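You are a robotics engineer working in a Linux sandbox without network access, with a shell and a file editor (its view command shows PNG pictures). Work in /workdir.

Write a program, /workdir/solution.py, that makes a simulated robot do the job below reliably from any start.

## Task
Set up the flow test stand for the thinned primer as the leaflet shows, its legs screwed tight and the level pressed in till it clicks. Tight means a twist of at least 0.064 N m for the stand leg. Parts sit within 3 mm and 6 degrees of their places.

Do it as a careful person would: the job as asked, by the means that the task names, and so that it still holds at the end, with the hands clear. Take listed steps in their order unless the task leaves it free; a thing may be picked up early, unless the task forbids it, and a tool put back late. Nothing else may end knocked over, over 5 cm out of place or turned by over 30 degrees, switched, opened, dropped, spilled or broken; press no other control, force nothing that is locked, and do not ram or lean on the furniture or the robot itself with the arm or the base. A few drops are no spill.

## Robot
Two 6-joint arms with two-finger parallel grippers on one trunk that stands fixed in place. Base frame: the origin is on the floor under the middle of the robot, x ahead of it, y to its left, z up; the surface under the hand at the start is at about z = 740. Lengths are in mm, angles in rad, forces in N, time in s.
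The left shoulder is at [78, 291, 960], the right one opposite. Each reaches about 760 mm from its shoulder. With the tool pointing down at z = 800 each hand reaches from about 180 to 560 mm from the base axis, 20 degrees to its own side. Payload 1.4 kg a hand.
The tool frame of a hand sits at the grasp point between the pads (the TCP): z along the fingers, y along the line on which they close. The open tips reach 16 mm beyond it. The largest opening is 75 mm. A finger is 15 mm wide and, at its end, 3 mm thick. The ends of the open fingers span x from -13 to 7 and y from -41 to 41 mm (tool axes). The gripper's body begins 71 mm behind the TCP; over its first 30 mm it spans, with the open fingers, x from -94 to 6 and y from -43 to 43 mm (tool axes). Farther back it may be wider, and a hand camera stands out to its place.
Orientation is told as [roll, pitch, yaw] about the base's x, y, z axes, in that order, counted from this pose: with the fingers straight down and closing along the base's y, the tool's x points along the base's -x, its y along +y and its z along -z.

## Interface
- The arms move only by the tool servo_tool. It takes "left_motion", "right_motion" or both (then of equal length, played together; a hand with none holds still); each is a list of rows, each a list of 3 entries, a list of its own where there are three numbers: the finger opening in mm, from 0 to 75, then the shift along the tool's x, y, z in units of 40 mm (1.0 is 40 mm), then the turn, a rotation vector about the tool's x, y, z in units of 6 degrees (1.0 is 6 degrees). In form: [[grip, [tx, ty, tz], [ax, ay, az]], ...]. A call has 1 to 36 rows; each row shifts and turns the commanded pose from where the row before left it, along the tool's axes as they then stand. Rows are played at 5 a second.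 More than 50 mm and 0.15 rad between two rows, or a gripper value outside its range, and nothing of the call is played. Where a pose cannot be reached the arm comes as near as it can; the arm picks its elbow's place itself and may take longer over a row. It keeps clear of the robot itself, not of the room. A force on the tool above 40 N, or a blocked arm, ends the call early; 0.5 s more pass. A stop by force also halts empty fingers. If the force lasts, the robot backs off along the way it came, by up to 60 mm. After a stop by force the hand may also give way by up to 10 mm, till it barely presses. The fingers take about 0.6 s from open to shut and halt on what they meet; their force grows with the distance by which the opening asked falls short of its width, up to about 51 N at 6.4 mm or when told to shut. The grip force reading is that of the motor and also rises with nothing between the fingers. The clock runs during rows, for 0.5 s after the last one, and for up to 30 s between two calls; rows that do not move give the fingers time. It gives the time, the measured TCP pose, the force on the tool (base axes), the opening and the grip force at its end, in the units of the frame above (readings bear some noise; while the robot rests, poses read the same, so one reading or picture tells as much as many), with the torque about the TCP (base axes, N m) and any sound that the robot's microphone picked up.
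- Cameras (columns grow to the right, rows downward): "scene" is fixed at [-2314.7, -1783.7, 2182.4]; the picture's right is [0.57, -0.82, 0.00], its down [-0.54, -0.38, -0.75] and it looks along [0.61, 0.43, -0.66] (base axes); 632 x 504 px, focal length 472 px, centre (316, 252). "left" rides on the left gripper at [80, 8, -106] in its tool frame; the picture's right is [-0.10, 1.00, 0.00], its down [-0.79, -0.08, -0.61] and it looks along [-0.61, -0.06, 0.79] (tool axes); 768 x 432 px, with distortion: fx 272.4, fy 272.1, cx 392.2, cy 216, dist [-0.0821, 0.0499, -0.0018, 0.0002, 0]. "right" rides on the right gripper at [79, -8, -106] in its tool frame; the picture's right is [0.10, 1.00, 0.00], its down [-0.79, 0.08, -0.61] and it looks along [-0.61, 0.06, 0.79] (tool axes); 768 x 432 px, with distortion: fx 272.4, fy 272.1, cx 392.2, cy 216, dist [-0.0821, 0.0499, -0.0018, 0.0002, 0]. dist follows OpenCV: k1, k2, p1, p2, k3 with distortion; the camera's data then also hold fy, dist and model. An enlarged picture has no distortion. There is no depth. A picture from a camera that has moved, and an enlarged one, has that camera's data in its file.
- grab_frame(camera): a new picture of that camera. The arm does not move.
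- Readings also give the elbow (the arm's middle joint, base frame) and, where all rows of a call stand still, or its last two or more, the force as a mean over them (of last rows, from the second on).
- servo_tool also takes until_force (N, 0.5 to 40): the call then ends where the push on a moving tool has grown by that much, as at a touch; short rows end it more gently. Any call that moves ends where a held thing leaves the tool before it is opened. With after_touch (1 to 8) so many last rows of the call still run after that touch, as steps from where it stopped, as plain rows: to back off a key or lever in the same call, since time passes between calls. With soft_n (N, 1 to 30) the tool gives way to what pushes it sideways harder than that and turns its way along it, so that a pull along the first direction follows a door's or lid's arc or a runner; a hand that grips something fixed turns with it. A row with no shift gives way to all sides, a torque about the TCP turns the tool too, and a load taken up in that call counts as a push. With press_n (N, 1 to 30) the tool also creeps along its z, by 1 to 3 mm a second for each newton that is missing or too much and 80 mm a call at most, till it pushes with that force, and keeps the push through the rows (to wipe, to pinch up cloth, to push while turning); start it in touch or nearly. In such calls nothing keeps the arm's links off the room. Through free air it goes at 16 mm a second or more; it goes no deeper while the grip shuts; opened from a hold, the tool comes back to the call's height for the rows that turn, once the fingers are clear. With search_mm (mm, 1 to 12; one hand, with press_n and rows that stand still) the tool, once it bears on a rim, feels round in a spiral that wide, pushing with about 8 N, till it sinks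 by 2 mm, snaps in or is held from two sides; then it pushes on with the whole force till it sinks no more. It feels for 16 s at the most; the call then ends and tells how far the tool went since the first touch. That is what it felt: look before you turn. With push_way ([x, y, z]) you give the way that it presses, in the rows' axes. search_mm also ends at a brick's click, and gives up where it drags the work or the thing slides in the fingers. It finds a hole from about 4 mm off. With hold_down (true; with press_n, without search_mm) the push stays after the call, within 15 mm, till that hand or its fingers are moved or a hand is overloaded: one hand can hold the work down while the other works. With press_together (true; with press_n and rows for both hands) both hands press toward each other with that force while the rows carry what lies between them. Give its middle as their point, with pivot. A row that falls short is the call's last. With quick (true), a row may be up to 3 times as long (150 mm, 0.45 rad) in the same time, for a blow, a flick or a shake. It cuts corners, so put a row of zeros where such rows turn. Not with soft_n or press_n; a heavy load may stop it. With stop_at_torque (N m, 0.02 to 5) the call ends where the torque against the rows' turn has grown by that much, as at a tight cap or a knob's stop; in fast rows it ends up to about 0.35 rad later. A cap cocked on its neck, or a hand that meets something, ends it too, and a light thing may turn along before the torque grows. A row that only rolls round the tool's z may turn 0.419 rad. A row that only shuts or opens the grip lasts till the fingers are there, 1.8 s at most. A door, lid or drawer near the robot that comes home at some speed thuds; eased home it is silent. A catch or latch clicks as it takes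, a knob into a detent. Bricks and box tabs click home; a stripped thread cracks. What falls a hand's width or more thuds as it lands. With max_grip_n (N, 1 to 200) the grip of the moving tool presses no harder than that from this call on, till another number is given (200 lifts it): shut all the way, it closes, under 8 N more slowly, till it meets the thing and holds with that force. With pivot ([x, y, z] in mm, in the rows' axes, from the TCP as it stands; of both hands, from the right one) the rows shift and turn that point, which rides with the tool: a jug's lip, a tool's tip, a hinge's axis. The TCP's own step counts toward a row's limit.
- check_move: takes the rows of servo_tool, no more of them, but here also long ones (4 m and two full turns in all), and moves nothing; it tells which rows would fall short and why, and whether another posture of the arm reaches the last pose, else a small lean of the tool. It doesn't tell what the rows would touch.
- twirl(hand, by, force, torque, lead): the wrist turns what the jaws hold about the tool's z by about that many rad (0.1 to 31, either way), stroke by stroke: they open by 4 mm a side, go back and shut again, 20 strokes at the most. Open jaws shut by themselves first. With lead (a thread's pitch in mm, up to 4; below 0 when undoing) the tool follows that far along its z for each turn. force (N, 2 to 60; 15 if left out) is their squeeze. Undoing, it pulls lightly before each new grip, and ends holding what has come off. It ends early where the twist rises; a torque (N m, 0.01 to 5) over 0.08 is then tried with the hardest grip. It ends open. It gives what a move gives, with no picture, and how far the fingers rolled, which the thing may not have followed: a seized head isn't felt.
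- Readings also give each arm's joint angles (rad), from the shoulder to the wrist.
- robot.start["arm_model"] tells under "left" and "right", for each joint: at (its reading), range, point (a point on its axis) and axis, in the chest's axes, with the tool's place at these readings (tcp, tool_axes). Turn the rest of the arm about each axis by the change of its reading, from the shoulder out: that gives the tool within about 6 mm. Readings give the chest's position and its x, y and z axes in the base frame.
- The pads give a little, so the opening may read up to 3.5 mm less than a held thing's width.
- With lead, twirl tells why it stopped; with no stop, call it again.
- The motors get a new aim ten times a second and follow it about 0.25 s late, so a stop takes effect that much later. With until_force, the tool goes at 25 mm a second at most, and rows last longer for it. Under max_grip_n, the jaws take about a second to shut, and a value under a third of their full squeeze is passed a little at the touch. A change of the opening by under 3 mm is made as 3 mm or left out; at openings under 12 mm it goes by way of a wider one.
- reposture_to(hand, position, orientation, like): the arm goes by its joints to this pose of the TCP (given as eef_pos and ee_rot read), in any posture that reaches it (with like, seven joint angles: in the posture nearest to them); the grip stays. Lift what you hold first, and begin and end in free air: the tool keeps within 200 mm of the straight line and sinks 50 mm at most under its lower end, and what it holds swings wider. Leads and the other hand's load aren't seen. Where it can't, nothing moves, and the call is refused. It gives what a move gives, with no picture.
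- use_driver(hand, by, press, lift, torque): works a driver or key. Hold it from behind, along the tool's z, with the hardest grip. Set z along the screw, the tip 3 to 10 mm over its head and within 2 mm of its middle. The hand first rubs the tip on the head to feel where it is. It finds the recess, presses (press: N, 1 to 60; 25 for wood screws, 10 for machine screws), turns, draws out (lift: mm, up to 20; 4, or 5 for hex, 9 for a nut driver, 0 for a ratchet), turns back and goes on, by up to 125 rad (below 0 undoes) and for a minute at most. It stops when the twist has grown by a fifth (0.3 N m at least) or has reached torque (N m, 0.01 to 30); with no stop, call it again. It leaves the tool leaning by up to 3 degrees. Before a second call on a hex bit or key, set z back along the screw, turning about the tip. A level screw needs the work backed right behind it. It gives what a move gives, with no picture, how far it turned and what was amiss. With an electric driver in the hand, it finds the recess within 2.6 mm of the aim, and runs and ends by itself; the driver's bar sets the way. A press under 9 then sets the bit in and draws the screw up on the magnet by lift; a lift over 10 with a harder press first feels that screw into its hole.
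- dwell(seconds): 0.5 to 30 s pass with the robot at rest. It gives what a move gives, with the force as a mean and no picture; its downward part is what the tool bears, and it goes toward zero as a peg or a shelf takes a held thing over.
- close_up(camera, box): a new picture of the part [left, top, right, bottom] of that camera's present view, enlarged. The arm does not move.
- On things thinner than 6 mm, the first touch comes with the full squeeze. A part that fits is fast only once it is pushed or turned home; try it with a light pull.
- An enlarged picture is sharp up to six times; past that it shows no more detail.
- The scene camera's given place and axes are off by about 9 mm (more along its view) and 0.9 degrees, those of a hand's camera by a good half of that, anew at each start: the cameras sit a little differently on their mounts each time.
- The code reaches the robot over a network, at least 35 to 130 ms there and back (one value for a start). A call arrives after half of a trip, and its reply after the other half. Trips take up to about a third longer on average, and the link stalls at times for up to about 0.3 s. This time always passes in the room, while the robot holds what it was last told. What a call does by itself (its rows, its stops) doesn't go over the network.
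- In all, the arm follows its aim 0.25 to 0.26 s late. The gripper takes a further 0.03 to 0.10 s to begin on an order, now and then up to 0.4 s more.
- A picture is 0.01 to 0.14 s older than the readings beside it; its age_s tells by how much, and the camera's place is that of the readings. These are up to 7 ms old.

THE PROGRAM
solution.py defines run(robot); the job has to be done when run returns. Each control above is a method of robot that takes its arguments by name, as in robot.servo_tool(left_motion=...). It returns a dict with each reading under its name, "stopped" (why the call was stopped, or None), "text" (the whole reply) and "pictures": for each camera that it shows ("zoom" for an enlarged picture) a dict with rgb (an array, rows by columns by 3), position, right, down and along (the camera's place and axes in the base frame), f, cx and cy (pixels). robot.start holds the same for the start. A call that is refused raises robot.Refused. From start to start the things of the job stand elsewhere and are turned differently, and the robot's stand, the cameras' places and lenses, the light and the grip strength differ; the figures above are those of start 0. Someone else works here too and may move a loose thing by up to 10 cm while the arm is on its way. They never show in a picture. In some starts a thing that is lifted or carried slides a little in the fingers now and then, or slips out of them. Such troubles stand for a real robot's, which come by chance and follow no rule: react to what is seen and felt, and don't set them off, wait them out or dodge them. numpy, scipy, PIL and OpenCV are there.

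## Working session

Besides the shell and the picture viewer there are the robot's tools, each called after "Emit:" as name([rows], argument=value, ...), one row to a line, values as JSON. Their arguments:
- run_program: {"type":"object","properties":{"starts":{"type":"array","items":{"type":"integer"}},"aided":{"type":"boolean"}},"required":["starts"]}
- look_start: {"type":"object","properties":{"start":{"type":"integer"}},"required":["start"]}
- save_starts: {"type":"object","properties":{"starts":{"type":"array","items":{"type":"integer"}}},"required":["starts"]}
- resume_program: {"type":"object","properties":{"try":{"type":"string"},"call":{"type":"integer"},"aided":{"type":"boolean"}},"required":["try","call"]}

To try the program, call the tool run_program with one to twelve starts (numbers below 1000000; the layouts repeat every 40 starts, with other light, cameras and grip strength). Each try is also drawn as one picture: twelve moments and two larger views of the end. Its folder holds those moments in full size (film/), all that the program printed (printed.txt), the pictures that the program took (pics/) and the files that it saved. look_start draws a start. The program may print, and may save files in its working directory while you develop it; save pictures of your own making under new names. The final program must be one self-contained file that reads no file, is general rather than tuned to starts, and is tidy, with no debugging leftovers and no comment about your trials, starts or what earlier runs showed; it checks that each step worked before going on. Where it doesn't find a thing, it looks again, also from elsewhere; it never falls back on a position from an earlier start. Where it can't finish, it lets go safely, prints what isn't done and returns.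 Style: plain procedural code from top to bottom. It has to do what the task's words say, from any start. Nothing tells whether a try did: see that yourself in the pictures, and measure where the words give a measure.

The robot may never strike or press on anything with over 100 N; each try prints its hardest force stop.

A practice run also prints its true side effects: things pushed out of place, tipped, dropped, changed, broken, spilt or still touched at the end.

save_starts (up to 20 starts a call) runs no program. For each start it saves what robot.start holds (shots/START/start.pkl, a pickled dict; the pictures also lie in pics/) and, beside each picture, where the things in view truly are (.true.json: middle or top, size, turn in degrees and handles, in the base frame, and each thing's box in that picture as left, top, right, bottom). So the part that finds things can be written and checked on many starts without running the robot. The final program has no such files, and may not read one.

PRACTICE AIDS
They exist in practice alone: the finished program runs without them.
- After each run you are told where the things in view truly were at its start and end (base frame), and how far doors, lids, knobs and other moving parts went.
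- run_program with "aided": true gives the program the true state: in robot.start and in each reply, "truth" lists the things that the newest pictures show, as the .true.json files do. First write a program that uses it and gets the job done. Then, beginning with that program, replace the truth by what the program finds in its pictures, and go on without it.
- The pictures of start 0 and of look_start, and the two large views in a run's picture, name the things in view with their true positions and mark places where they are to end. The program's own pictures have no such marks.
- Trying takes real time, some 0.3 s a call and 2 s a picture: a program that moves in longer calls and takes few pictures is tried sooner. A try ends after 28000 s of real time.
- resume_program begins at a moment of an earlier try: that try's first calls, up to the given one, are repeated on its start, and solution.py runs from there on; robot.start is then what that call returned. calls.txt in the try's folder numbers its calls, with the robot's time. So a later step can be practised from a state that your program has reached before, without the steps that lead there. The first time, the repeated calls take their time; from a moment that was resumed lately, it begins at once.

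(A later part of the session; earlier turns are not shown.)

```bash
cd /workdir; cat src/55_planning.py src/58_parts.py
```

```text
# ---------------------------------------------------------------- keeping clear of things

TIP_SKIN = skin(FINGER[:3], 4.5)
ROOT_SKIN = skin(FINGER[3:], 8)
BODY_SKINS = [skin(PALM[:1], 10), skin(PALM[1:], 18), skin(CAMERA, 14)]
ARM_BONES = [(1, np.array([[264.0, 0, 0]]), 55), (2, np.linspace((60, 0, 50), (200, 0, 60), 4), 50),
             (3, np.array([[0.0, 0, 0], [74, 0, 0], [74, 0, 50]]), 52)]


def obstacles(hand, *but):
    return scenery(*but) + forearm(other(hand)) + [dict(solids=CHEST, T=STATE["base"])]


def elbow_room(hand, q, gap, things, enough):
    """How far the fingertips, and the rest of the hand and arm, keep from the things at each set of joint angles."""
    frames = true_links(hand, q)
    T = frames[6]
    fingers = [T @ np.diag([1, side, 1, 1]) @ shift(0, gap / 2, 0) for side in (1, -1)]
    tips = [clearance(F, TIP_SKIN, things, enough[0]) for F in fingers]
    body = ([clearance(F, ROOT_SKIN, things, enough[1]) for F in fingers]
            + [clearance(T, points, things, enough[1] + 1) - 1 for points in BODY_SKINS]
            + [clearance(frames[link], points, things, enough[1] + r) - r for link, points, r in ARM_BONES])
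    return np.min(tips, 0), np.min(body, 0)


def leeway(hand, q, things):
    """How far the arm and what it holds keep from the things at each set of joint angles, and where the tool is."""
    arm = ARMS[hand]
    T = true_links(hand, q)[6]
    least = np.minimum(*elbow_room(hand, q, arm["gap"], things, (30, 30)))
    if arm["holds"]:
        name, grasp = arm["holds"]
        least = np.minimum(least, clearance(T @ grasp, THINGS[name]["skin"], things, 30))
    return least, T[:, :3, 3]


def travel(hand, goal, speed=36.0):
    """Takes the tool to a pose by a way that keeps clear of everything."""
    arm = ARMS[hand]
    things = obstacles(hand, *(arm["holds"] or ())[:1])
    start, end = arm["q"], true_joints(hand, goal)[0]
    (first, last), (here, there) = leeway(hand, np.array([start, end]), things)

    def narrowest(a, b):
        """The least leeway on a stretch, not counting the closeness that its ends bring with them."""
        key = a.tobytes() + b.tobytes()
        if key not in known:
            least, places = leeway(hand, np.linspace(a, b, 3 + int(np.abs(a - b).max() / 0.04)), things)
            excused = np.minimum(first + 0.15 * norm(places - here, axis=1), last + 0.15 * norm(places - there, axis=1))
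            known[key] = np.where(least < excused - 2, least, 30).min()
        return known[key]

    def stations(T):
        inward = carry(STATE["base"], SHOULDERS[hand])[0] - T[:3, 3]
        inward = inward * [1, 1, 0] / norm(inward[:2])
        poses = [T] + [shift(*(up * Z + back * inward)) @ T @ shift(0, 0, -out)
                       for up in (0, 50, 110, 180, 260) for back, out in ((0, 0), (0, 50), (70, 0), (150, 0))][1:]
        q, room = true_joints(hand, np.array(poses))
        return q[1:][room[1:] > 0.03]

    known, home = {}, true_joints(hand, rest_pose(hand))[0]
    ways = [[start, a, b, end] for a in [start, *stations(tool(hand))] for b in [end, *stations(goal)]]
    ways += [[a, b, home, c, d] for a, b, c, d in ways]
    ways.sort(key=lambda way: norm(np.diff(way, axis=0) * [2, 2, 1.5, 1, 1, 0.5], axis=1).sum())
    for margin, pace in ((26, speed), (14, speed / 2), (5, speed / 3)):
        for way in ways:
            stretches = [(a, b) for a, b in zip(way, way[1:]) if a is not b]
            if all(narrowest(a, b) > margin for a, b in stretches[:1] + stretches[:0:-1]):
                return follow(hand, [b for a, b in stretches], pace)
    raise Trouble(f"the {hand} arm finds no free way")


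def park(*hands):
    """Takes the hands out of each other's way, to where they overlook the bench."""
    for hand in hands:
        if norm(WEIGHTS * step_between(tool(hand), rest_pose(hand))) > 25:
            travel(hand, rest_pose(hand))


def rest_pose(hand):
    side = 1 if hand == "left" else -1
    return STATE["base"] @ hand_pose(280, side * 270, 1030, 0.1, 0.0)


# ---------------------------------------------------------------- choosing grips

PAD = hull([(x, y, z) for x, z in ((5.5, 14.5), (-3.5, 14.5), (-27, -11), (5.5, -11)) for y in (-50, 50)])
HEADINGS = spin(2, np.radians(np.arange(0, 360, 15)))


def grips(zones, ways=(0,), headings=HEADINGS[:1]):
    """Tool frames in a part's frame, by the finger gap, with how well each holds.

    A zone is a line along the part's axis, midway between the fingers: its place in the part's frame,
    its lower and upper end, the heading of the hand, and the width between the fingers.
    The ways are the tilts of the part (degrees) for which the hand comes from above.
    """
    found = {}
    for (x, y, low, high, heading, width), way in product(zones, np.radians(ways)):
        zone = shift(x, y, (low + high) / 2) @ spin(2, heading) @ spin(1, -way)
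        half = (high - low) / 2
        lines = carry(spin(1, way), [(side, 0, z) for side in (-2, 2) for z in np.arange(0.25 - half, half, 0.5)])
        top = abs(np.cos(way)) * half
        for pitch, depth in product(np.radians(np.arange(-30, 71, 10)), (6.5, 10, 17) if top > 1 else (4.5, 8, 14)):
            G = hand_pose(0, 0, 0, pitch, 0)
            tries = shift(np.arange(-22.0, 23), 0, top - depth - carry(G, PAD["corners"])[:, 2].min()) @ G
            inside = distance(PAD, carry(inv(tries), lines).reshape(-1, 3)).reshape(len(tries), 2, -1)
            touch = np.clip(-inside, 0, 1.5).sum(2).min(1) / 3
            deep = carry(inv(tries), (0, 0, top - 3))[:, 0, 2] < -4
            i = np.argmax(np.convolve(np.minimum(touch, 14) - 9 * deep, [1, 2, 3, 2, 1], "same"))
            if touch[i] > 3:
                found.setdefault(width, []).extend((H @ zone @ tries[i], min(touch[i], 12) / 6) for H in headings)
    return {width: tuple(np.array(column) for column in zip(*rows)) for width, rows in found.items()}


def slanted_grips(part):
    """Pinches across a small part with the hand far forward and rolled, so that its camera clears the bench."""
    points, found = carry(part["T"], skin(part["solids"], 2)), {}
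    for pitch, heading, roll in product(range(45, 76, 5), range(-45, 46, 15), range(-70, 71, 10)):
        T = hand_pose(0, 0, 0, np.radians(pitch), np.radians(heading)) @ spin(2, np.radians(roll))
        own = points @ T[:3, :3]
        a, b = (own[side * own[:, 1] > (side * own[:, 1]).max() - 0.4].mean(0) for side in (1, -1))
        if norm((a - b)[::2]) < 0.4 * (a - b)[1]:
            found.setdefault(round((a - b)[1]), []).extend(
                (inv(part["T"]) @ T @ shift(*(a + b) / 2 - (-1, 0, ahead)), 1 - ahead / 5) for ahead in (4, 8))
    return {width: tuple(np.array(column) for column in zip(*rows)) for width, rows in found.items()}


def backed(T, height):
    """Tool frames drawn back upward, the way that the open fingers come to a part."""
    way = Z - T[..., 2:3, 1] * T[..., :3, 1]
    way = height * way / (norm(way, axis=-1, keepdims=True) + 1e-9)
    return shift(*np.moveaxis(way, -1, 0)) @ T


def rate(hand, T, gap, things, heights=(0, 14, 32, 55), slack=0.0):
    """How well the hand can stand at each pose and come to it from above; -99 where it cannot."""
    shape, T = T.shape[:-2], T.reshape(-1, 4, 4)
    good = np.flatnonzero((T[:, 2, 2] < 0.2) & (np.abs(T[:, 2, 1]) < 0.55 + 0.3 * slack))
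    worst = np.ones((3, len(T)))
    for height in heights:
        room = true_joints(hand, backed(T[good], height))[1]
        worst[0, good] = np.minimum(worst[0, good], room / 0.3)
        good = good[room > 0.06 - 0.02 * slack]
    for height in heights:
        if len(good):
            tips, body = elbow_room(hand, true_joints(hand, backed(T[good], height))[0], gap, things, (3.5, 15))
            worst[1:, good] = np.minimum(worst[1:, good], [(tips + slack) / (3.5 + slack), (body + slack) / (15 + slack)])
            good = good[(tips + slack > 0.8) & (body + slack > 3)]
    wrist = true_joints(hand, T[good])[0][:, 4:]
    merit = np.full(len(T), -99.0)
    merit[good] = (np.sqrt(worst[:, good]).sum(0) * 1.5 - 0.8 * (tilt(T[good]) - 2.75) ** 2
                   - 2 * T[good, 2, 1] ** 2 - wrist ** 2 @ [0.2, 0.05])
    return merit.reshape(shape)


def turns_of(part):
    """The turns that leave a part as it is."""
    return HEADINGS if part["round"] else np.eye(4)[None]


def chances(name, T, spare=8, slack=0.0, choice=None):
    """For each hand and grip in turn: how well it takes or leaves the part at this pose, and the tool in its frame."""
    part, merits, tools = THINGS[name], [], []
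    for hand, (width, (G, hold)) in product(HANDS, (choice or part["grips"]).items()):
        G = G[None] if choice else turns_of(part)[:, None] @ G
        things = obstacles(hand, name)
        merit = rate(hand, T @ G, width + spare, things + [dict(part, T=T)], slack=slack)
        good = merit > -50
        merit[good] = np.minimum(merit[good], rate(hand, T @ G[good], width, things, (0,), slack))
        merit += hold / 2
        merits.append(merit.max(0))
        tools += [dict(hand=hand, width=width, grip=G[turn, i]) for i, turn in enumerate(merit.argmax(0))]
    return np.concatenate(merits) + STATE["whim"] * DICE.normal(size=len(tools)) / 3, tools


def any_grip(name):
    """The best way to get hold of a part that is hard to get at."""
    part = THINGS[name]
    for spare, slack, slanted in ((8, 0, False), (5, 1, False), (7, 1, True), (5, 2.5, False), (5, 2.5, True)):
        if not slanted or part["size"] < 20:
            merits, tools = chances(name, part["T"], spare, slack, slanted_grips(part) if slanted else None)
            if merits.max() > -20:
                return tools[merits.argmax()]
    raise Trouble(f"no hand can get at the {name}")


def resting(part, x, y, heading, lean, floor=0.0):
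    """A part's frame where it rests with its middle over a point, leaning toward the heading."""
    T = spin(2, heading) @ spin(1, lean) @ shift(*-part["middle"])
    return shift(x, y, floor - carry(T, part["skin"])[..., 2].min(-1)) @ T


def free_spots(name):
    """Places on the bench with room for a part and the hand, the handiest first."""
    x, y = np.meshgrid(np.arange(-190, 250, 20.0), np.arange(-370, 380, 20.0))
    spots = shift(x.ravel(), y.ravel(), 4)
    size = norm(THINGS[name]["skin"] - THINGS[name]["middle"], axis=1).max()
    room = clearance(spots, np.array([[0, 0, 0], [0, 0, 20.0]]), scenery(name, "room"), size + 60) - size
    spots = spots[room > 15, :3, 3]
    merit = (room[room > 15] - 0.2 * norm(spots - carry(STATE["base"], (340, 0, 740)), axis=1)
             + 10 * STATE["whim"] * DICE.normal(size=len(spots)))
    for _ in range(4):
        spot = spots[merit.argmax()]
        merit[norm(spots - spot, axis=1) < 110] -= 1000
        yield spot[:2]


def next_move(name, goals):
    """The first move of the best way to bring a part to one of the goals, with up to two stops in between."""
    part = THINGS[name]
    first, tools = chances(name, part["T"])
    ends = np.array([chances(name, goal)[0] - 0.2 * (goal - goals[0])[2, 3] for goal in goals])
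    last = ends.max(0)
    if (first + last).max() > 0:
        best = (first + last).argmax()
        return dict(tools[best], goal=goals[ends[:, best].argmax()], final=True)
    if min(first.max(), last.max()) < -20:
        return None
    stops, merits = [], []
    for x, y in free_spots(name):
        for lean in np.radians(part["stops"]):
            for heading in np.radians(np.arange(0, 360, 30) if lean or not part["round"] else [0]):
                stops.append(resting(part, x, y, heading, lean))
                merits.append(chances(name, stops[-1])[0])
        M = np.array(merits)
        there, onward = (M + first).max(1), (M + last).max(1)
        between = (M[:, None] + M).max(2)
        ways = np.minimum(there, np.maximum(onward, np.minimum(between, onward).max(1) - 4))
        if ways.max() > 6:
            break
    if ways.max() < -4:
        return None
    best = np.argmax(ways + 0.1 * (there + np.maximum(onward, 0)))
    return dict(tools[(M[best] + first).argmax()], goal=stops[best], final=False)


# ---------------------------------------------------------------- the loose parts

# Colours as hue, width of hue, least and most saturation, and most brightness.
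SHINY, GREY, BLACK = (0, 181, 0, 1, 1), (0, 181, 0, 0.33, 1), (0, 181, 0, 0.5, 0.17)
RED, YELLOW, LIME = (3, 17, 0.5, 1, 1), (45, 20, 0.42, 1, 1), (70, 18, 0.4, 1, 1)
BRASS, BLUE, BROWN = (37, 19, 0.42, 1, 1), (212, 25, 0.3, 1, 1), (25, 20, 0.3, 1, 1)


def part(solids, colour, marks=(), is_round=True, **more):
    """A part with its colour, and with marks of other colours: each a colour and points on its surface."""
    points = skin(solids, 7)
    middle = Z * points[:, 2].max() / 2
    return dict(more, solids=solids, skin=points, middle=middle, size=norm(points - middle, axis=1).max(),
                colour=colour, marks=marks, round=is_round)


def patch(x, y, z, r):
    return np.array([(x + r * np.cos(a), y + r * np.sin(a), z) for a in np.arange(12) * np.pi / 6])


ANY_WAY = (0, 90, 180, 270)
SIDEWAYS = (np.pi / 2, -np.pi / 2)
WATCH_SIDES = ([(x, 0, 3, 14.5, way, 44) for x in (-17, 0, 17) for way in (0, np.pi)]
               + [(0, y, 3, 14.5, way, 60) for y in (-9, 0, 9) for way in SIDEWAYS])

# Each part: the squeeze that it needs, the tilts (degrees) at which it rests, those at which it may be set down.
PARTS = {
    "leaflet": part(LEAFLET, GREY, is_round=False, rests=[0], hints=[(240.0, 0, 130)]),
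    "ring": part(RING, BLACK, [(BRASS, patch(*SOCKET, 10.8, 7.5))], False, force=200, rests=[0], stops=[0],
                 hints=[(*RING_PEG, 24.0)],
                 grips=grips([(46, 0, 0, 8, way, 44) for way in SIDEWAYS], headings=HEADINGS)),
    "leg": part(LEG, SHINY, force=30, rests=[0, 89], stops=[0, 89], hints=[(*peg, 68.0) for peg in LEG_PEGS],
                grips=grips([(0, 0, 81, 110, 0, 18)], ANY_WAY)),
    "sieve": part(SIEVE, RED, force=15, rests=[0, 12, 53, 90, 180], stops=[0, 53, 90],
                  grips=grips([(0, 0, 12, 28, 0, 58)], ANY_WAY)),
    "stopwatch": part(WATCH, YELLOW, [(RED, patch(-14, 10, 18.1, 2.5))], False, force=25, rests=[0], stops=[0],
                      grips=grips(WATCH_SIDES)),
    "cup": part(CUP, GREY, force=30, rests=[0, 48, 82, 180], stops=[0, 82, 48],
                grips=grips([(0, 0, 50, 66, 0, 58)], ANY_WAY)),
    "beaker": part(BEAKER, GREY, force=15, rests=[0, 90, 180], stops=[0, 90],
                   grips=grips([(0, 0, 40, 60, 0, 52)] + [(25, 0, 44, 60, way, 2) for way in SIDEWAYS], ANY_WAY)),
    "level": part(LEVEL, BRASS, [(LIME, patch(0, 0, 21.1, 6.5))], force=25, rests=[0, 50, 90, 180], stops=[90, 110],
                  grips=grips([(0, 0, 8.5, 20.5, 0, 22)], ANY_WAY)),
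}
LOOSE = ["leaflet", "sieve", "stopwatch", "ring", "leg 1", "leg 2", "leg 3", "beaker", "cup", "level"]
```

```bash
cd /workdir; cat src/60_finding.py src/72_looking.py
```

```text
# ---------------------------------------------------------------- finding the bench and the things on it

def tint(pic, colour):
    """Where the picture has that colour."""
    if colour not in pic:
        rgb = cv2.GaussianBlur(pic["rgb"].astype(np.float32) / 255, (0, 0), 0.8)
        h, s, v = np.moveaxis(cv2.cvtColor(rgb, cv2.COLOR_RGB2HSV), 2, 0)
        hue, width, least, most, light = colour
        s = s * (s * v > 0.07)
        pic[colour] = np.float32((np.abs((h - hue + 180) % 360 - 180) < width) & (least <= s) & (s <= most) & (v <= light))
    return pic[colour]


def lookup(pic, image, points):
    """The image's values where the points appear."""
    u, v = np.moveaxis(np.clip(project(pic, points)[0].round(), 0, pic["size"] - 1).astype(int), -1, 0)
    return image[v, u] * framed(pic, points, 0)


def find_bench(pics):
    """Puts the bench frame roughly in place by the blue plate and the brown boards beside it."""
    x, y = np.meshgrid(np.arange(-100, 1200, 8.0), np.arange(-900, 900, 8.0), indexing="ij")
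    ground = carry(STATE["base"], np.stack([x, y, 748 + 0 * x], -1))
    blue, brown = (np.mean([lookup(pic, tint(pic, colour), ground) for pic in pics], 0) for colour in (BLUE, BROWN))
    u, v = np.meshgrid(*[np.arange(-344, 345, 8.0)] * 2, indexing="ij")

    def stamp(solids, turn):
        own = carry(spin(2, -turn), np.stack([u, v, 5 + 0 * u], -1)).reshape(-1, 3)
        d = np.min([distance(dict(s, planes=s["planes"][s["planes"][:, 2] == 0]), own) for s in solids], 0)
        return np.select([d < 0, d < 25], [1, -0.5]).reshape(u.shape).astype(np.float32)

    best = (0, None)
    for turn in np.radians(np.arange(-90, 91, 4)):
        merit = (cv2.filter2D(blue, -1, stamp(BASE_PLATE[:1], turn))
                 + 0.3 * cv2.filter2D(brown, -1, stamp([LEG_TRAY[0], HOLDER_STRIP[0]], turn)))
        i = np.unravel_index(merit.argmax(), merit.shape)
        if merit[i] > best[0]:
            best = merit[i], shift(x[i], y[i], 740) @ spin(2, turn)
    if best[0] < 120:
        return False
    STATE["base"] = inv(best[1])
    STATE["errors"][:] = 0
    STATE["doubt"] = np.diag(np.r_[12, 12, 4, 0.002, 0.002, 0.04, ERRORS[6:]] ** 2)
    STATE["sightings"].clear()
    for name, solids in (("plate", BASE_PLATE), ("leg tray", LEG_TRAY), ("holders", HOLDER_STRIP),
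                         ("gun tray", GUN_TRAY)):
        THINGS[name] = dict(solids=solids, T=np.eye(4), fixed=True, board=True)
    THINGS.update(room=dict(solids=ROOM, T=np.eye(4)), gun=dict(solids=SPRAY_GUN, T=np.eye(4)))
    return True


def ridges(tones, faint):
    """How clearly an edge passes each pixel, for eight directions of its normal."""
    dx, dy = (cv2.Sobel(tones, -1, *order, scale=0.125) for order in ((1, 0), (0, 1)))
    rises = np.array([norm(dx * np.cos(a) + dy * np.sin(a), axis=2) for a in np.arange(8) * np.pi / 8], np.float32)
    strength = np.clip((rises - 1.5 * np.roll(rises, 4, 0)) / np.float32(faint) - 0.5, 0, None)
    return strength / (strength + 1.5)


def covered(pic, things):
    """Where in the picture the things are."""
    u, v = np.meshgrid(*(np.arange(1.5, n, 4) for n in pic["size"]))
    rays = np.stack([u - pic["middle"][0], v - pic["middle"][1], pic["f"] + 0 * u], -1) * 1500 / pic["f"]
    mask = hidden(things, pic["cam"][:3, 3], carry(pic["cam"], rays.reshape(-1, 3))).reshape(u.shape)
    return cv2.dilate(cv2.resize(mask.astype(np.float32), tuple(pic["size"])), np.ones((5, 5)))


def off_boards(pic):
    """Where the picture shows none of the boards, and where none of their edges."""
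    if "plain" not in pic:
        boards = [thing for thing in THINGS.values() if "board" in thing]
        pic["plain"] = 1 - covered(pic, boards), np.ones(pic["size"][::-1], np.float32)
        for pixel in project(pic, edges(boards, pic, boards, 1.5)[:, :3])[0]:
            cv2.circle(pic["plain"][1], pixel.round().astype(int), 2, 0.0, -1)
    return pic["plain"]


def spots(part, pics, known):
    """Points in space at which the pictures show something like the part that no known thing accounts for."""
    size = part["size"]
    x0, x1, y0, y1 = BENCH_TOP
    grid = np.stack(np.meshgrid(np.arange(x0, x1 - 100, min(size / 2.5, 12)), np.arange(y0, y1, min(size / 2.5, 12)),
                                [12.0, 28, 48, 72, 105, 140]), -1).reshape(-1, 3)
    votes, voices = np.zeros(len(grid)), np.full(len(grid), 0.6)
    for pic in pics:
        eye, robot = pic["cam"][:3, 3], in_the_way(pic)
        bare, unlined = off_boards(pic)
        clear = unlined * (1 - covered(pic, [thing for thing in known if "board" not in thing] + robot))
        like = cv2.blur(tint(pic, part["colour"]), (3, 3))
        if part["colour"] not in (RED, BLACK):
            like *= cv2.dilate(unlined * ridges(pic["tones"], pic["faint"]).max(0), np.ones((5, 5))) * (0.6 + 0.4 * bare)
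        like += sum(2 * tint(pic, colour) for colour, _ in part["marks"])
        rows = np.flatnonzero(framed(pic, grid))
        rows = rows[~hidden(known + robot, eye, grid[rows])]
        for total, image in ((votes, like * clear), (voices, clear)):
            total[rows] += lookup(pic, cv2.GaussianBlur(image, (0, 0), 0.5 * min(size, 50) * pic["f"] / eye[2]), grid[rows])
    merit = votes / voices * (1 - grid[:, 2] / 400)
    while merit.max() > 0.04:
        spot = grid[merit.argmax()]
        yield spot
        merit[norm((grid - spot) * [1, 1, 0.6], axis=1) < min(1.2 * size, 45)] = 0


def aimed(pic, part, spot, known):
    """What a picture tells around a spot, as seen straight on: eight layers of edges, then one for each colour."""
    eye = pic["cam"][:3, 3]
    ahead = (spot - eye) / norm(spot - eye)
    right = np.cross(pic["cam"][:3, 1], ahead)
    right /= norm(right)
    pace = max(part["size"] / 26, 0.6)
    view = dict(cam=shift(*eye), f=norm(spot - eye) / pace, middle=np.array([64, 64]), size=np.array([128, 128]))
    view["cam"][:3, :3] = np.c_[right, np.cross(ahead, right), ahead]
    u, v = np.meshgrid(*[np.arange(-64, 64) * pace] * 2)
    plane = spot + u[..., None] * right + v[..., None] * view["cam"][:3, 1]
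    before = (eye + (plane[::2, ::2] - eye) * (1 - 0.3 * part["size"] / norm(spot - eye))).reshape(-1, 3)
    shown = framed(pic, before) & ~hidden(known + in_the_way(pic), eye, before)
    shown = cv2.erode(cv2.resize(shown.reshape(64, 64).astype(np.float32), (128, 128)), np.ones((3, 3)))
    pixels = project(pic, plane)[0].astype(np.float32)
    detail = pic["f"] / view["f"]

    def warped(image):
        return cv2.remap(cv2.GaussianBlur(image, (0, 0), 0.4 * detail), pixels, None, cv2.INTER_LINEAR,
                         borderMode=cv2.BORDER_REPLICATE)

    bare, unlined = off_boards(pic)
    lines = ridges(warped(pic["tones"]), 0.5 * pic["faint"] * min(detail, 1))
    lines = np.array([cv2.blur(cv2.dilate(layer, np.ones((2, 2))), (2, 2), anchor=(0, 0)) for layer in lines])
    usual = np.array([cv2.GaussianBlur(layer, (0, 0), 6) for layer in lines])
    lines = (lines - 0.08 - (usual + usual.mean(0)) / 2) * (warped(unlined) if detail < 3 else 1)
    own = tint(pic, part["colour"])
    colours = [warped((part["colour"] not in (SHINY, GREY)) * 0.4 * own * bare - 0.6 * (1 - own))]
    colours += [warped(tint(pic, colour)) - 0.3 for colour, _ in part["marks"]]
    return dict(view, layers=(np.concatenate([lines, colours]) * shown).ravel(), shown=shown[44:84, 44:84].mean(),
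                worth=shown[44:84, 44:84].mean() * min(detail, 1.5))


def likeness(part, T, view, offsets):
    """How much the view looks like the part at this pose, shifted by each of the offsets."""
    thing = dict(part, T=T)
    E = edges([thing], view, [thing], 4.0)
    pixels = project(view, E[:, :3])[0]
    du, dv = (project(view, E[:, :3] + 0.1 * E[:, 3:])[0] - pixels).T
    paint = [carry(T, part["middle"] + 0.9 * (part["skin"][::len(part["skin"]) // 25] - part["middle"]))]
    for _, points in part["marks"]:
        points = carry(T, points)
        paint.append(points[~hidden([thing], view["cam"][:3, 3], points)])
    layers = [np.round(np.arctan2(du, -dv) * 8 / np.pi) % 8] + [[8 + i] * len(p) for i, p in enumerate(paint)]
    cells = np.concatenate(layers) * 128 ** 2 + np.vstack([pixels, project(view, np.vstack(paint))[0]]).round() @ [1, 128]
    middle = carry(T, part["middle"])
    moves = (project(view, middle + offsets)[0] - project(view, middle)[0]).round() @ [1, 128]
    return view["layers"].take((cells + moves[:, None]).astype(int), mode="clip").sum(1)


def views_of(part, spot, pics, known):
    """The best four views of a spot."""
    views = [aimed(pic, part, spot, known) for pic in pics if framed(pic, spot[None], -40)[0]]
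    return sorted(views, key=lambda view: -view["worth"])[:4]


def poses_at(part, spot, views, leans):
    """For each tilt, the pose near a spot that looks most like the part; the best first."""
    steps = np.arange(-9, 10) * max(part["size"] / 16, 1.2)
    found = []
    for lean in np.radians(leans):
        headings = np.arange(0, 360, 15) if np.sin(lean) > 0.01 or not part["round"] else [0]
        for T in resting(part, *spot[:2], np.radians(headings), lean):
            floors = spot[2] - carry(T, part["middle"])[0, 2] + np.arange(-12, 13, 6)
            offsets = np.stack(np.meshgrid(steps, steps, np.r_[0, 3, 6, 12, 18, floors[floors > 20]]), -1).reshape(-1, 3)
            merit = sum(likeness(part, T, view, offsets) for view in views) - 0.3 * np.minimum(offsets[:, 2], 30)
            found.append((merit.max(), lean, shift(*offsets[merit.argmax()]) @ T))
    found.sort(key=lambda pose: -pose[0])
    return [pose for i, pose in enumerate(found) if sum(better[1] == pose[1] for better in found[:i]) < 2]


def settled(part, T):
    """The pose made true to the way that the part rests, where it comes close to that."""
    middle, leans = carry(T, part["middle"])[0], np.radians(part["rests"])
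    error = leans[np.abs(leans - tilt(T)).argmin()] - tilt(T)
    heading = spin(2, np.arctan2(T[1, 2], T[0, 2]))
    if abs(error) < 0.06:
        T = motion(np.r_[0, 0, 0, error * heading[:3, 1]], middle) @ T
    if part["round"] and np.sin(tilt(T)) > 0.1:
        T = shift(*T[:3, 3]) @ heading @ spin(1, tilt(T))
    points = carry(T, part["skin"])
    floors = [thing for thing in THINGS.values() if "skin" not in thing]
    gap = clearance(np.eye(4)[None], points[points[:, 2] < points[:, 2].min() + 1.5], floors, 10)[0]
    return shift(0, 0, -gap * (abs(gap) < 4.5)) @ T


def proof(part, pics, known, prior):
    """How sure it is that the part stands near its pose, and that pose as fitted to the pictures."""
    T, quality = fit_part(part, pics, prior, known, tries=6)
    views = views_of(part, carry(T, part["middle"])[0], pics, known)
    return max(sum(likeness(part, T, view, np.zeros((1, 3)))[0] for view in views), 0) * (quality - 0.15), T


def best_pose(part, spot, pics, known, leans):
    """How sure it is that the part lies near a spot, and its pose there."""
    views = views_of(part, spot, pics, known)
    poses = poses_at(part, spot, views, leans) if views else []
    prior = spread(max(part["size"] / 20, 2), 0.1)
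    return max([proof(dict(part, T=T), pics, known, prior) for merit, _, T in poses[:4]
                if merit > max(0.6 * poses[0][0], 5)], key=lambda pose: pose[0], default=(0.0, shift(*spot)))


# ---------------------------------------------------------------- looking around

# Where the left hand goes to overlook the bench (base frame): x, y, z, pitch and heading. The right one mirrors it.
OUTLOOKS = [(375, 120, 1060, 0.35, -0.15), (280, 130, 990, 0.0, -0.1), (330, 290, 980, 0.15, -0.25),
            (470, 190, 1030, 0.45, -0.45), (440, 300, 1040, 0.5, 0.0)]
FINGER_VIEW = (160, 130, 620, 388)
ANY_TILT = np.arange(0, 181, 15)


def outlook(hand, place):
    side = 1 if hand == "left" else -1
    return hand_pose(*np.multiply(place, [1, side, 1, 1, side]))


def find_bearings():
    """Finds the cameras' places on the hands, and the robot's place at the bench."""
    for place in OUTLOOKS:
        for hand in HANDS:
            follow(hand, [joints(hand, outlook(hand, place))[0]], 30)
            if "lens" not in ARMS[hand]:
                find_lens(hand, [snap(hand, FINGER_VIEW)])
                set_grip(hand, 0)
        pics = [snap(hand) for hand in HANDS]
        if find_bench(pics) and min(locate([pic], 5, 40) for pic in pics) > 0.33:
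            return
    raise Trouble("the base plate is not to be seen")


def survey(astray):
    """Pictures of the whole bench, from the outlooks or from places that far beside them."""
    pics = []
    for hand in HANDS:
        set_grip(hand, 0)
    for place in OUTLOOKS:
        for hand in HANDS:
            pose = STATE["base"] @ outlook(hand, place + astray * DICE.uniform(-1, 1, 5) * [1, 1, 0.3, 0.004, 0.004])
            q, room = true_joints(hand, pose[None])
            if room[0] > 0.03 and leeway(hand, q, obstacles(hand))[0][0] > 25:
                travel(hand, pose)
                pics.append(snap(hand))
                locate(pics[-1:])
    return pics


def peer(point, size, views=2, hands=HANDS):
    """Close pictures of what lies around a point, from as many different sides."""
    around = point + size * np.array([(x, y, 0.2) for x in (-0.6, 0, 0.6) for y in (-0.6, 0, 0.6)])
    poses = np.array([hand_pose(*point, pitch, heading) @ shift(-aside, 0, -back)
                      for pitch in np.radians(np.arange(-25, 51, 15)) for heading in np.radians(np.arange(-80, 81, 20))
                      for aside, back in ((20, 115), (5, 190))])
    park(*hands)
    choices = []
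    for hand in hands:
        q, room = true_joints(hand, poses)
        good = np.flatnonzero(room > 0.1)
        for i in good[leeway(hand, q[good], obstacles(hand))[0] > 28] if len(good) else ():
            eye = (poses[i] @ ARMS[hand]["lens"])[:3, 3]
            seen = 1 - hidden([thing for thing in scenery() if not thing.get("sought")], eye, around).mean()
            choices.append([3 * seen - norm(eye - point) / 150, hand, poses[i], (eye - point) / norm(eye - point)])
    pics = []
    for _ in range(min(views, len(choices))):
        _, hand, pose, way = max(choices, key=lambda choice: choice[0] + 0.5 * choice[3][2])
        for choice in choices:
            choice[0] -= 4 * max(0.7 - norm(choice[3] - way), 0)
        park(other(hand))
        set_grip(hand, 0)
        travel(hand, pose)
        pics += look(hand, point + size * np.r_[np.eye(3), -np.eye(3)], 20)[:1]
    return pics


def search(name, pics, hints=()):
    """Looks for a part in the pictures, first at the hinted spots, and from close by where they leave doubt."""
    part, known, found = PARTS[name.split()[0]], scenery("room"), []
    for spot in chain(hints, islice(spots(part, pics, known), 10)):
        found.append((*best_pose(part, spot, pics, known, part["rests"]), spot))
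        sure, T, _ = max(found, key=lambda pose: pose[0])
        if sure > (4.5 if len(found) <= len(hints) else 24 if len(found) > 3 else 45):
            return T
    seen = []
    for sure, T, spot in sorted(found, key=lambda pose: -max(pose[0], 3)):
        spot = carry(T, part["middle"])[0] if sure > 3 else spot
        if len(seen) < 4 and all(norm(spot - old) > part["size"] for old in seen):
            seen.append(spot)
            close = peer(spot, part["size"] + 10)
            sure, T = best_pose(part, spot, close, known, np.union1d(part["rests"], ANY_TILT))
            if sure > 12:
                return T
    return None


def confirm(name, pics):
    """Makes sure that a part is still where it was, and forgets it if it is gone."""
    part = THINGS[name]
    T, quality = fit_part(part, pics, spread(2, 0.03), scenery(name))
    if part.get("placed") and not (quality > 0.27 and near(part, T, part["T"])):
        close = peer(carry(part["T"], part["middle"])[0], part["size"] + 10)
        T, quality = fit_part(part, close, spread(2, 0.03), scenery(name))
    if quality < 0.27:
        del THINGS[name]
    elif not (part.get("placed") and near(part, T, part["T"])):
        part.update(T=settled(part, T), placed=False)


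def find_all():
    """Makes sure where every loose thing is: those that are gone from their places are sought anew."""
    for attempt in range(3):
        pics = survey(12 * attempt + 10 * STATE["whim"])
        for name in [name for name in LOOSE if name in THINGS and not THINGS[name].get("fixed")]:
            confirm(name, pics)
        for name in [name for name in LOOSE if name not in THINGS]:
            part = PARTS[name.split()[0]]
            taken = [thing["T"][:2, 3] for thing in THINGS.values() if "skin" in thing]
            T = search(name, pics, [np.array(spot) for spot in part.get("hints", ())
                                    if all(norm(place - spot[:2]) > 15 for place in taken)])
            if T is not None:
                THINGS[name] = dict(part, T=settled(part, T))
                refit(name, pics, spread([1, 1, 0.1], [0.002, 0.002, 0.02 * (not part["round"])]))
        if all(name in THINGS for name in LOOSE):
            return
    raise Trouble("these are not to be seen: " + ", ".join(name for name in LOOSE if name not in THINGS))


def near(part, T, goal):
    """Whether a part at this pose counts as sitting at the goal."""
    step = step_between(goal @ shift(*part["middle"]), T @ shift(*part["middle"]))
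    lean = tilt(inv(goal) @ T) if part["round"] else norm(step[3:])
    return norm(step[:2]) < 2.6 and abs(step[2]) < 3.6 and lean < 0.075
```

```bash
cd /workdir; cat src/70_handling.py src/80_job.py
```

```text
# ---------------------------------------------------------------- looking closely

def box_around(hand, points, margin):
    """The part of a hand camera's view that shows these points."""
    own = carry(inv(tool(hand) @ ARMS[hand]["lens"]), points)
    slopes = own[:, :2] / np.maximum(own[:, 2:], 10)
    r2 = np.minimum(np.sum(slopes ** 2, 1, keepdims=True), 2)
    pixels = slopes * (1 - 0.082 * r2 + 0.05 * r2 ** 2) * 272 + (392, 216)
    low, high = (np.clip(corner, 0, FULL_VIEW[2:]) for corner in (pixels.min(0) - margin, pixels.max(0) + margin))
    half = np.array([16, 9]) * np.clip(((high - low) / (32, 18)).max(), 5, 24)
    middle = np.clip((low + high) / 2, half, FULL_VIEW[2:] - half)
    return np.r_[middle - half, middle + half]


def shape(name):
    return carry(THINGS[name]["T"], THINGS[name]["skin"])


def carry_along():
    """Moves the held parts with the hands that hold them."""
    for hand, arm in ARMS.items():
        if arm["holds"]:
            THINGS[arm["holds"][0]]["T"] = tool(hand) @ arm["holds"][1]


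def look(hand, points, margin=25, wide=True):
    """Located pictures of these points and of what lies around them."""
    carry_along()
    pics = [snap(hand, box_around(hand, points, margin))] + ([snap(hand)] if wide else [])
    locate(pics)
    carry_along()
    return pics


def refit(name, pics, prior, about=None):
    """Fits a part to the pictures and tells how well it fits."""
    THINGS[name]["T"], quality = fit_part(THINGS[name], pics, prior, scenery(name), about)
    return quality


def refit_held(hand, pics):
    """Finds how a part lies between the fingers, where it may have slid down."""
    name, _ = ARMS[hand]["holds"]
    part, T = THINGS[name], tool(hand)
    axes = np.kron(np.eye(2), T[:3, :3])
    prior = axes @ spread([2.5, 1, 2.5], [0.015, 0.07, 0.015]) @ axes.T
    best, quality = part["T"], 0.0
    for slide in (0, 6, 12, 18):
        fitted = fit_part(dict(part, T=shift(0, 0, -slide) @ part["T"]), pics, prior, scenery(name), T[:3, 3], 16)
        if fitted[1] > quality + 0.03:
            best, quality = fitted
    part["T"] = best
    ARMS[hand]["holds"] = name, inv(T) @ best
    if quality < 0.2:
        raise Trouble(f"the {name} is not to be seen between the fingers")
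    return quality


def inspect(name, hand, prior, settle=True):
    """Looks closely at a part that rests near the hand."""
    pics = look(hand, shape(name))
    if refit(name, pics, prior) < 0.27:
        raise Trouble(f"the {name} is not where it should be")
    if settle:
        THINGS[name]["T"] = settled(THINGS[name], THINGS[name]["T"])
        refit(name, pics, spread([1.5, 1.5, 0.1], [0.002, 0.002, 0.02]))
    return pics


# ---------------------------------------------------------------- taking and setting down

def bearing(hand):
    """The upward force on the tool."""
    return STATE["reply"][hand + "_contact_force"][2]


def relax(hand):
    """Takes the push out of the motors."""
    play(hand, [ARMS[hand]["q"]])


def let_go(hand, gap):
    relax(hand)
    carry_along()
    ARMS[hand]["holds"] = None
    set_grip(hand, gap)


def rise(hand, height):
    """Draws the hand back upward, slowly at first, as far as the arm allows."""
    start = tool(hand)
    poses = [shift(0, 0, up) @ start if ARMS[hand]["holds"] else backed(start, up) for up in np.arange(12, height, 6)]
    poses = np.array(poses)[np.cumprod(true_joints(hand, np.array(poses))[1] > -0.01) > 0]
    for part, speed in ((poses[:1], 4.0), (poses[1:], 14.0)):
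        if len(part):
            follow(hand, line(hand, part[-1]), speed)


def come_down(hand, pose):
    """Lowers the open hand to a pose from above."""
    for height, within in ((28, 2.5), (12, 1.5), (0, 1.0)):
        glide(hand, backed(pose, height), within, rounds=5)
        if bearing(hand) > 6:
            raise Trouble(f"the {hand} hand meets something on its way down")


def take(name, move):
    hand, part = move["hand"], THINGS[name]
    STATE["heard"] = ""
    set_grip(hand, move["width"] + 16)
    travel(hand, backed(part["T"] @ move["grip"], 55))
    inspect(name, hand, spread([4, 4, 1], [0.02, 0.02, 0.1]))
    pose = part["T"] @ move["grip"]
    gaps = np.minimum(move["width"] + np.array([16, 12, 8, 5]), 75)
    merits = np.array([rate(hand, pose, gap, obstacles(hand), slack=3.0) for gap in gaps]) + 0.02 * gaps
    if merits.max() < -20:
        raise Trouble(f"the {name} lies otherwise than it seemed")
    if merits.argmax():
        set_grip(hand, gaps[merits.argmax()])
    come_down(hand, pose)
    set_grip(hand, 0, part["force"])
    if abs(ARMS[hand]["gap"] + 1 - move["width"]) > 3.5:
        raise Trouble(f"the fingers missed the {name}")
    grasp = inv(tool(hand)) @ part["T"]
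    grasp[1, 3] = inv(move["grip"])[1, 3]
    ARMS[hand]["holds"] = name, grasp
    rise(hand, 55)


def facing(hand, goal):
    """The goal, turned so that the hand gets there best with the part as it lies in the fingers."""
    name, grasp = ARMS[hand]["holds"]
    goals = goal @ turns_of(THINGS[name])
    merit = rate(hand, goals @ inv(grasp), ARMS[hand]["gap"] + 8, obstacles(hand, name), slack=2.5)
    if merit.max() < -50:
        raise Trouble(f"the {name} lies badly in the fingers")
    return goals[merit.argmax()]


def check_hold(hand, goal):
    """Looks how the held part truly hangs, and tells how far above its goal."""
    name, _ = ARMS[hand]["holds"]
    carry_along()
    if hidden(scenery(name), (tool(hand) @ ARMS[hand]["lens"])[:3, 3], shape(name)).mean() < 0.6:
        refit_held(hand, look(hand, np.vstack([shape(name), carry(goal, THINGS[name]["skin"])]), 12))
    return THINGS[name]["T"][2, 3] - goal[2, 3]


def hover(hand, goal, height, within):
    """Brings the held part over its goal."""
    grasp = ARMS[hand]["holds"][1]
    glide(hand, shift(0, 0, height) @ goal @ inv(grasp), within, grasp)


def sink(hand, goal):
    """Lowers the held part till it bears on something, and tells how far above its goal that is."""
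    grasp = ARMS[hand]["holds"][1]
    heights = [(tool(hand) @ grasp)[2, 3] - goal[2, 3]]
    while heights[-1] > 0 and len(heights) < 60:
        nudge(hand, shift(0, 0, max(heights[-1] - 3, -1.5)) @ goal @ inv(grasp), grasp, False)
        heights.append((tool(hand) @ grasp)[2, 3] - goal[2, 3])
        patience = 2 if heights[-1] < 1.2 else 6
        if bearing(hand) > 6 or len(heights) > patience and heights[-1] > heights[-1 - patience] - 1:
            break
    return heights[-1]


def tuck(hand, goal):
    """Dips the tipped stopwatch into its brackets well clear of their walls, and slides it into their corner."""
    grasp, corner = ARMS[hand]["holds"][1], np.sign(goal[:2, 2])
    depth = 15.5 - carry(goal, (*corner * (29, 21), 0))[0, 2]
    above, *way = [shift(*out * corner, up) @ goal @ inv(grasp)
                   for out, up in ((-3, depth + 8), (-3, depth), (2, depth), (2, -0.5))]
    glide(hand, above, 1.2, grasp)
    follow(hand, line(hand, *way), 1.5, False)


def put(hand, goal, lead):
    """Sets the held part down at its goal; lead is the height from which it has to go straight down."""
    name, grasp = ARMS[hand]["holds"]
    goal = facing(hand, goal)
    travel(hand, shift(0, 0, lead + 25) @ goal @ inv(grasp))
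    check_hold(hand, goal)
    for _ in range(6):
        hover(hand, goal, lead + 5, 2.0)
        check_hold(hand, goal)
        if name == "stopwatch" and lead:
            tuck(hand, goal)
        else:
            hover(hand, goal, lead + 2, 0.8)
        if sink(hand, goal) < 2:
            return
        relax(hand)
        if check_hold(hand, goal) < 2:
            return
    raise Trouble(f"the {name} does not go into its place")


def leave(hand):
    let_go(hand, ARMS[hand]["gap"] + 9)
    rise(hand, 55)


def lay_down(hand):
    """Sets the held part on a free spot, in a way that it rests if the hand allows, or else as it hangs."""
    name, grasp = ARMS[hand]["holds"]
    part, headings = THINGS[name], np.radians(np.arange(0, 360, 30))
    leans = [(lean, 0) for lean in np.radians(part["stops"])] + [(tilt(tool(hand) @ grasp), up) for up in (0, 8, 20)]
    for lean, up in leans:
        goals = np.concatenate([resting(part, x, y, headings, lean, up) for x, y in free_spots(name)])
        merit = rate(hand, goals[:, None] @ turns_of(part) @ inv(grasp), ARMS[hand]["gap"] + 8,
                     obstacles(hand, name), slack=1.0).max(1)
        if merit.max() > 0:
            return put(hand, goals[merit.argmax()], 0)
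    raise Trouble(f"there is no room to set the {name} down")


def back_out(hand):
    """Draws the open hand out of a tight place, step by step the way that gives it the most room."""
    steps = np.array([motion(np.r_[6 * np.array(way), turn]) for way in product((-1, 0, 1), repeat=3)
                      for turn in np.r_[np.zeros((1, 3)), 0.04 * np.eye(3), -0.04 * np.eye(3)]])
    things, way = obstacles(hand), [tool(hand)]
    while len(way) < 25:
        tries = way[-1] @ steps
        q, room = true_joints(hand, tries)
        least, places = leeway(hand, q, things)
        best = np.argmax(least + 3 * np.minimum(least - 2, 0) + places @ (0.6 * Z - 0.3 * way[-1][:3, 2])
                         + 200 * np.minimum(room - 0.08, 0))
        way.append(tries[best])
        if least[best] > 28:
            break
    follow(hand, line(hand, *way[1:]), 7.0)


def free_hands():
    """Lays down what the hands hold, and draws them back."""
    for hand, arm in ARMS.items():
        with suppress(Trouble):
            if arm["holds"] and arm["gap"] > 0.8:
                rise(hand, 60)
                lay_down(hand)
        with suppress(Trouble):
            if arm["holds"] or leeway(hand, arm["q"][None], obstacles(hand))[0][0] < 25:
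                let_go(hand, arm["gap"] + 9)
                back_out(hand)


# ---------------------------------------------------------------- screwing a leg tight

def twist(hand, centre):
    """The torque on the tool about the upright through a point."""
    reply = STATE["reply"]
    lever = STATE["base"][:3, :3].T @ (tool(hand)[:3, 3] - centre) / 1000
    return reply[hand + "_moment"][2] + np.cross(lever, reply[hand + "_contact_force"])[2]


def longest_stroke(name, hand):
    """The longest clockwise stroke about a leg: its merit, the hand, the tool poses, and at which to come and go."""
    G, hold = THINGS[name]["grips"][18]
    G = G[(hold > 1.8) & (G[:, 2, 2] < -0.6)]
    poses = shift(*THINGS[name]["T"][:3, 3]) @ spin(2, np.radians(np.arange(180, -180, -10)))[:, None] @ G
    things = scenery() + [dict(solids=CHEST, T=STATE["base"])]
    free, entry = rate(hand, poses, 32, things, (0,)) > 2.5, rate(hand, poses, 32, things)
    strokes = [(last - first + 0.1 * entry[first:last, g].max(), first, last, g)
               for g in range(len(G))
               for first, last in np.flatnonzero(np.diff(np.r_[0, free[:, g], 0])).reshape(-1, 2)]
    length, first, last, g = max(strokes, default=(0, 0, 1, 0))
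    return length + 3 * STATE["whim"] * DICE.normal(), hand, poses[first:last, g], entry[first:last, g].argmax()


def screw_tight(name):
    """Turns a leg down its stud, stroke by stroke, till the fingers keep slipping on it under a firm twist."""
    _, hand, stroke, entry = max((longest_stroke(name, hand) for hand in HANDS), key=lambda choice: choice[0])
    if len(stroke) < 4:
        raise Trouble(f"there is no room to turn the {name}")
    park(other(hand))
    set_grip(hand, 32)
    travel(hand, backed(stroke[entry], 45))
    look(hand, shape(name))
    come_down(hand, stroke[entry])
    at, turned_by, felt, firm = entry, 0, 0.0, 0.0
    while firm < 0.16 and turned_by < 1800:
        follow(hand, line(hand, *stroke[at::-1]), 38.0)
        glide(hand, stroke[0], 3.0)
        set_grip(hand, 0, 34)
        at = 0
        if abs(ARMS[hand]["gap"] - 17) > 2:
            let_go(hand, 32)
            break
        at = min(len(stroke), 5 if felt > 0.085 else 99) - 1
        follow(hand, line(hand, *(shift(0, 0, tool(hand)[2, 3] - stroke[0][2, 3] - 1) @ stroke[:at + 1])), 38.0, False)
        felt = twist(hand, THINGS[name]["T"][:3, 3])
        turned_by, firm = turned_by + 10 * at, max(firm + min(felt - 0.06, 0.1), 0)
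        let_go(hand, 32)
    follow(hand, line(hand, *stroke[np.linspace(at, entry, 20).round().astype(int)]), 38.0)
    rise(hand, 55)
    if firm < 0.16:
        raise Trouble(f"the {name} does not get tight")
    probe = dict(THINGS[name], T=shift(0, 0, -1.5) @ THINGS[name]["T"])
    T, quality = fit_part(probe, look(hand, shape(name)), spread([1, 1, 2], 0.01), scenery(name))
    if quality < 0.27 or T[2, 3] > PLATE_TOP + 1.8:
        raise Trouble(f"the {name} is not down on the plate")


# ---------------------------------------------------------------- the job

# The stopwatch is let go tipped into a corner of its brackets, from where it falls flat.
WATCH_DROPS = [shift(*BRACKETS, z) @ motion([x, y, 0, -0.12 * y, 0.09 * x, 0], np.array([29 * x, 21 * y, 0]))
               for z in (13.5, 15.5) for x, y in product((1, -1), repeat=2)]

# The leaflet's steps: the part, its place, the poses in which to let it go, and how far it has to go straight down.
STEPS = [(f"leg {i + 1}", shift(*stud, 13.5), [shift(*stud, 15)], 9.5)
         for i, stud in enumerate([STUDS[0], STUDS[2], STUDS[1]])] + [
    ("stopwatch", shift(*BRACKETS, 12), WATCH_DROPS, 7),
    ("beaker", shift(0, 0, 12), [shift(0, 0, 14), shift(0, 0, 16)], 6),
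    ("ring", shift(0, 0, 122), [shift(0, 0, 122)], 14),
    ("level", shift(*SOCKET, 125.5), [shift(*SOCKET, 127)], 7),
    ("cup", shift(0, 0, 80), [shift(0, 0, 80.5), shift(0, 0, 84)], 51),
    ("sieve", shift(0, 0, 134), [shift(0, 0, 134.5)], 13)]


def fetch(name):
    """Takes a part out of the way, or out of a tight corner, to a free spot."""
    park(*HANDS)
    move = any_grip(name)
    take(name, move)
    lay_down(move["hand"])
    leave(move["hand"])
    inspect(name, move["hand"], spread(2.5, 0.06))


def within_reach(name, poses, changes):
    """Whether a hand gets to the part at one of the poses, once other parts have moved to the given ones."""
    before = {key: THINGS[key]["T"] for key in changes}
    for key in changes:
        THINGS[key]["T"] = changes[key]
    merit = max(chances(name, T)[0].max() for T in poses)
    for key in changes:
        THINGS[key]["T"] = before[key]
    return merit > 1.5


def hindrance(name, goals):
    """The part that has to be fetched before this one can be brought to its goals: another one, or itself."""
    for other_name, *_ in STEPS:
        if other_name != name and not THINGS[other_name].get("placed"):
            away = {other_name: shift(0, 0, -500)}
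            if any(within_reach(name, poses, away) and not within_reach(name, poses, {})
                   for poses in ([THINGS[name]["T"]], goals)):
                return other_name
    return name


def cut_off():
    """The parts that no hand would reach once the steps before theirs are done."""
    return [name for i, (name, *_) in enumerate(STEPS)
            if i > 2 and not within_reach(name, [THINGS[name]["T"]], {step[0]: step[1] for step in STEPS[:i]})]


def bring(name, place, goals, lead):
    """Makes one move that brings a part nearer to its place."""
    park(*HANDS)
    move = next_move(name, goals)
    if move is None:
        return fetch(hindrance(name, goals))
    hand, part = move["hand"], THINGS[name]
    take(name, move)
    put(hand, move["goal"], lead if move["final"] else 0)
    leave(hand)
    if move["final"]:
        part["T"] = place
    inspect(name, hand, spread(2.5, 0.06), not move["final"])


def fingertip_pose(hand, point):
    """The best pose for bearing down on a point with the shut fingers, and its merit."""
    poses = np.array([hand_pose(*point, pitch, heading) @ inv(FINGERTIP)
                      for pitch in np.radians(np.arange(0, 61, 5)) for heading in np.radians(np.arange(-120, 121, 10))])
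    merit = rate(hand, shift(0, 0, 5) @ poses, 0, obstacles(hand))
    frames = true_links(hand, true_joints(hand, poses)[0])
    for link in (3, 4):
        lever = np.cross((poses @ FINGERTIP - frames[link])[:, :3, 3], frames[link][:, :3, JOINT_AXES[link]])
        merit -= 0.03 * np.abs(lever[:, 2])
    merit += STATE["whim"] * DICE.normal(size=len(merit)) / 3
    return merit.max(), hand, poses[merit.argmax()]


def bear_down(hand, force):
    """Aims the motors so that the fingertips push straight down with that force."""
    arm = ARMS[hand]
    frames = links(hand, arm["q"])
    lean = -force * jacobian(frames[:6] + [frames[6] @ FINGERTIP])[2] / STIFFNESS
    play(hand, np.linspace(arm["aim"], arm["q"] + lean + np.clip(lean, -FRICTION, FRICTION), 5)[1:])


def touch_down(hand, pose):
    """Lowers the shut fingers till they rest on something."""
    for height, within in ((14, 2.0), (5, 1.0)):
        glide(hand, shift(0, 0, height) @ pose, within, FINGERTIP)
    for _ in range(10):
        height = (tool(hand) @ FINGERTIP - pose @ FINGERTIP)[2, 3]
        if bearing(hand) > 2.5 or height < -2:
            break
        nudge(hand, shift(0, 0, height - 2.5) @ pose, FINGERTIP, False)


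def snapped():
    return "snap" in STATE["heard"] or "click" in STATE["heard"]


def press_level():
    """Bears down on the level with the fingertips, harder and harder, till it is heard to snap in."""
    park(*HANDS)
    merit, hand, pose = max((fingertip_pose(hand, (*SOCKET, 147)) for hand in HANDS), key=lambda choice: choice[0])
    if merit < -50:
        raise Trouble("no hand can press on the level")
    set_grip(hand, 0)
    travel(hand, shift(0, 0, 35) @ pose)
    inspect("level", hand, spread(1.5, 0.03), False)
    touch_down(hand, pose)
    top, force = (tool(hand) @ FINGERTIP)[2, 3], 1
    while not snapped() and force < 37 and top - (tool(hand) @ FINGERTIP)[2, 3] < 10 + 0.4 * force:
        force += 4
        bear_down(hand, force)
    for force in range(force - 5, -1, -4):
        bear_down(hand, force)
    rise(hand, 55)
    if not snapped():
        raise Trouble("the level does not click")
    STATE["fast"].add("level")
    for name, place, *_ in STEPS[5:7]:
        inspect(name, hand, spread(1.5, 0.03), False)
        THINGS[name]["placed"] = near(THINGS[name], THINGS[name]["T"], place)


def fasten(name):
    """Screws a leg tight, or presses the level in."""
    if name != "level":
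        screw_tight(name)
        THINGS[name].update(T=shift(*THINGS[name]["T"][:2, 3], PLATE_TOP), fixed=True)
    elif not snapped():
        press_level()
    STATE["fast"].add(name)


def undone():
    """The steps that are still to do."""
    def done(name):
        return THINGS.get(name, {}).get("placed") and (name in STATE["fast"] or not name.startswith(("leg", "level")))

    return [step for step in STEPS if not done(step[0])]


def review():
    """Looks the finished stand over."""
    pics = peer(np.array([0.0, -30, 70]), 125, 3)
    for name, place, *_ in STEPS[3:]:
        T, quality = fit_part(THINGS[name], pics, spread(2, 0.03), scenery(name))
        if quality > 0 and not (quality > 0.2 and near(THINGS[name], T, place)):
            raise Trouble(f"the {name} has left its place")


def advance():
    """Does the next piece of work."""
    name, place, goals, lead = undone()[0]
    part = THINGS[name]
    if part.get("placed"):
        fasten(name)
    elif near(part, part["T"], place):
        part.update(T=place, placed=True)
    elif len(undone()) == len(STEPS) and cut_off():
        fetch(cut_off()[0])
    else:
        bring(name, place, goals, lead)
    if name not in [step[0] for step in undone()]:
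        STATE["whim"] = 0.0


def work():
    """Takes the steps in their order; after any trouble it frees the hands and finds the parts anew."""
    setbacks, unsure = 0, "level" not in THINGS
    for _ in range(120):
        try:
            if unsure:
                find_all()
                unsure = False
            if not undone():
                return review()
            advance()
        except Trouble as trouble:
            setbacks, unsure = setbacks + 1, True
            STATE["whim"] = min(STATE["whim"] + 0.3, 1.5)
            free_hands()
            if setbacks > 10:
                raise
    raise Trouble("the parts do not stay in their places")


def run(robot):
    wake(robot)
    try:
        find_bearings()
        work()
        park(*HANDS)
    except (Trouble, robot.Refused) as trouble:
        free_hands()
        print(f"Stopped, because {trouble}. Not done: {', '.join(step[0] for step in undone()) or 'nothing'}.")
```

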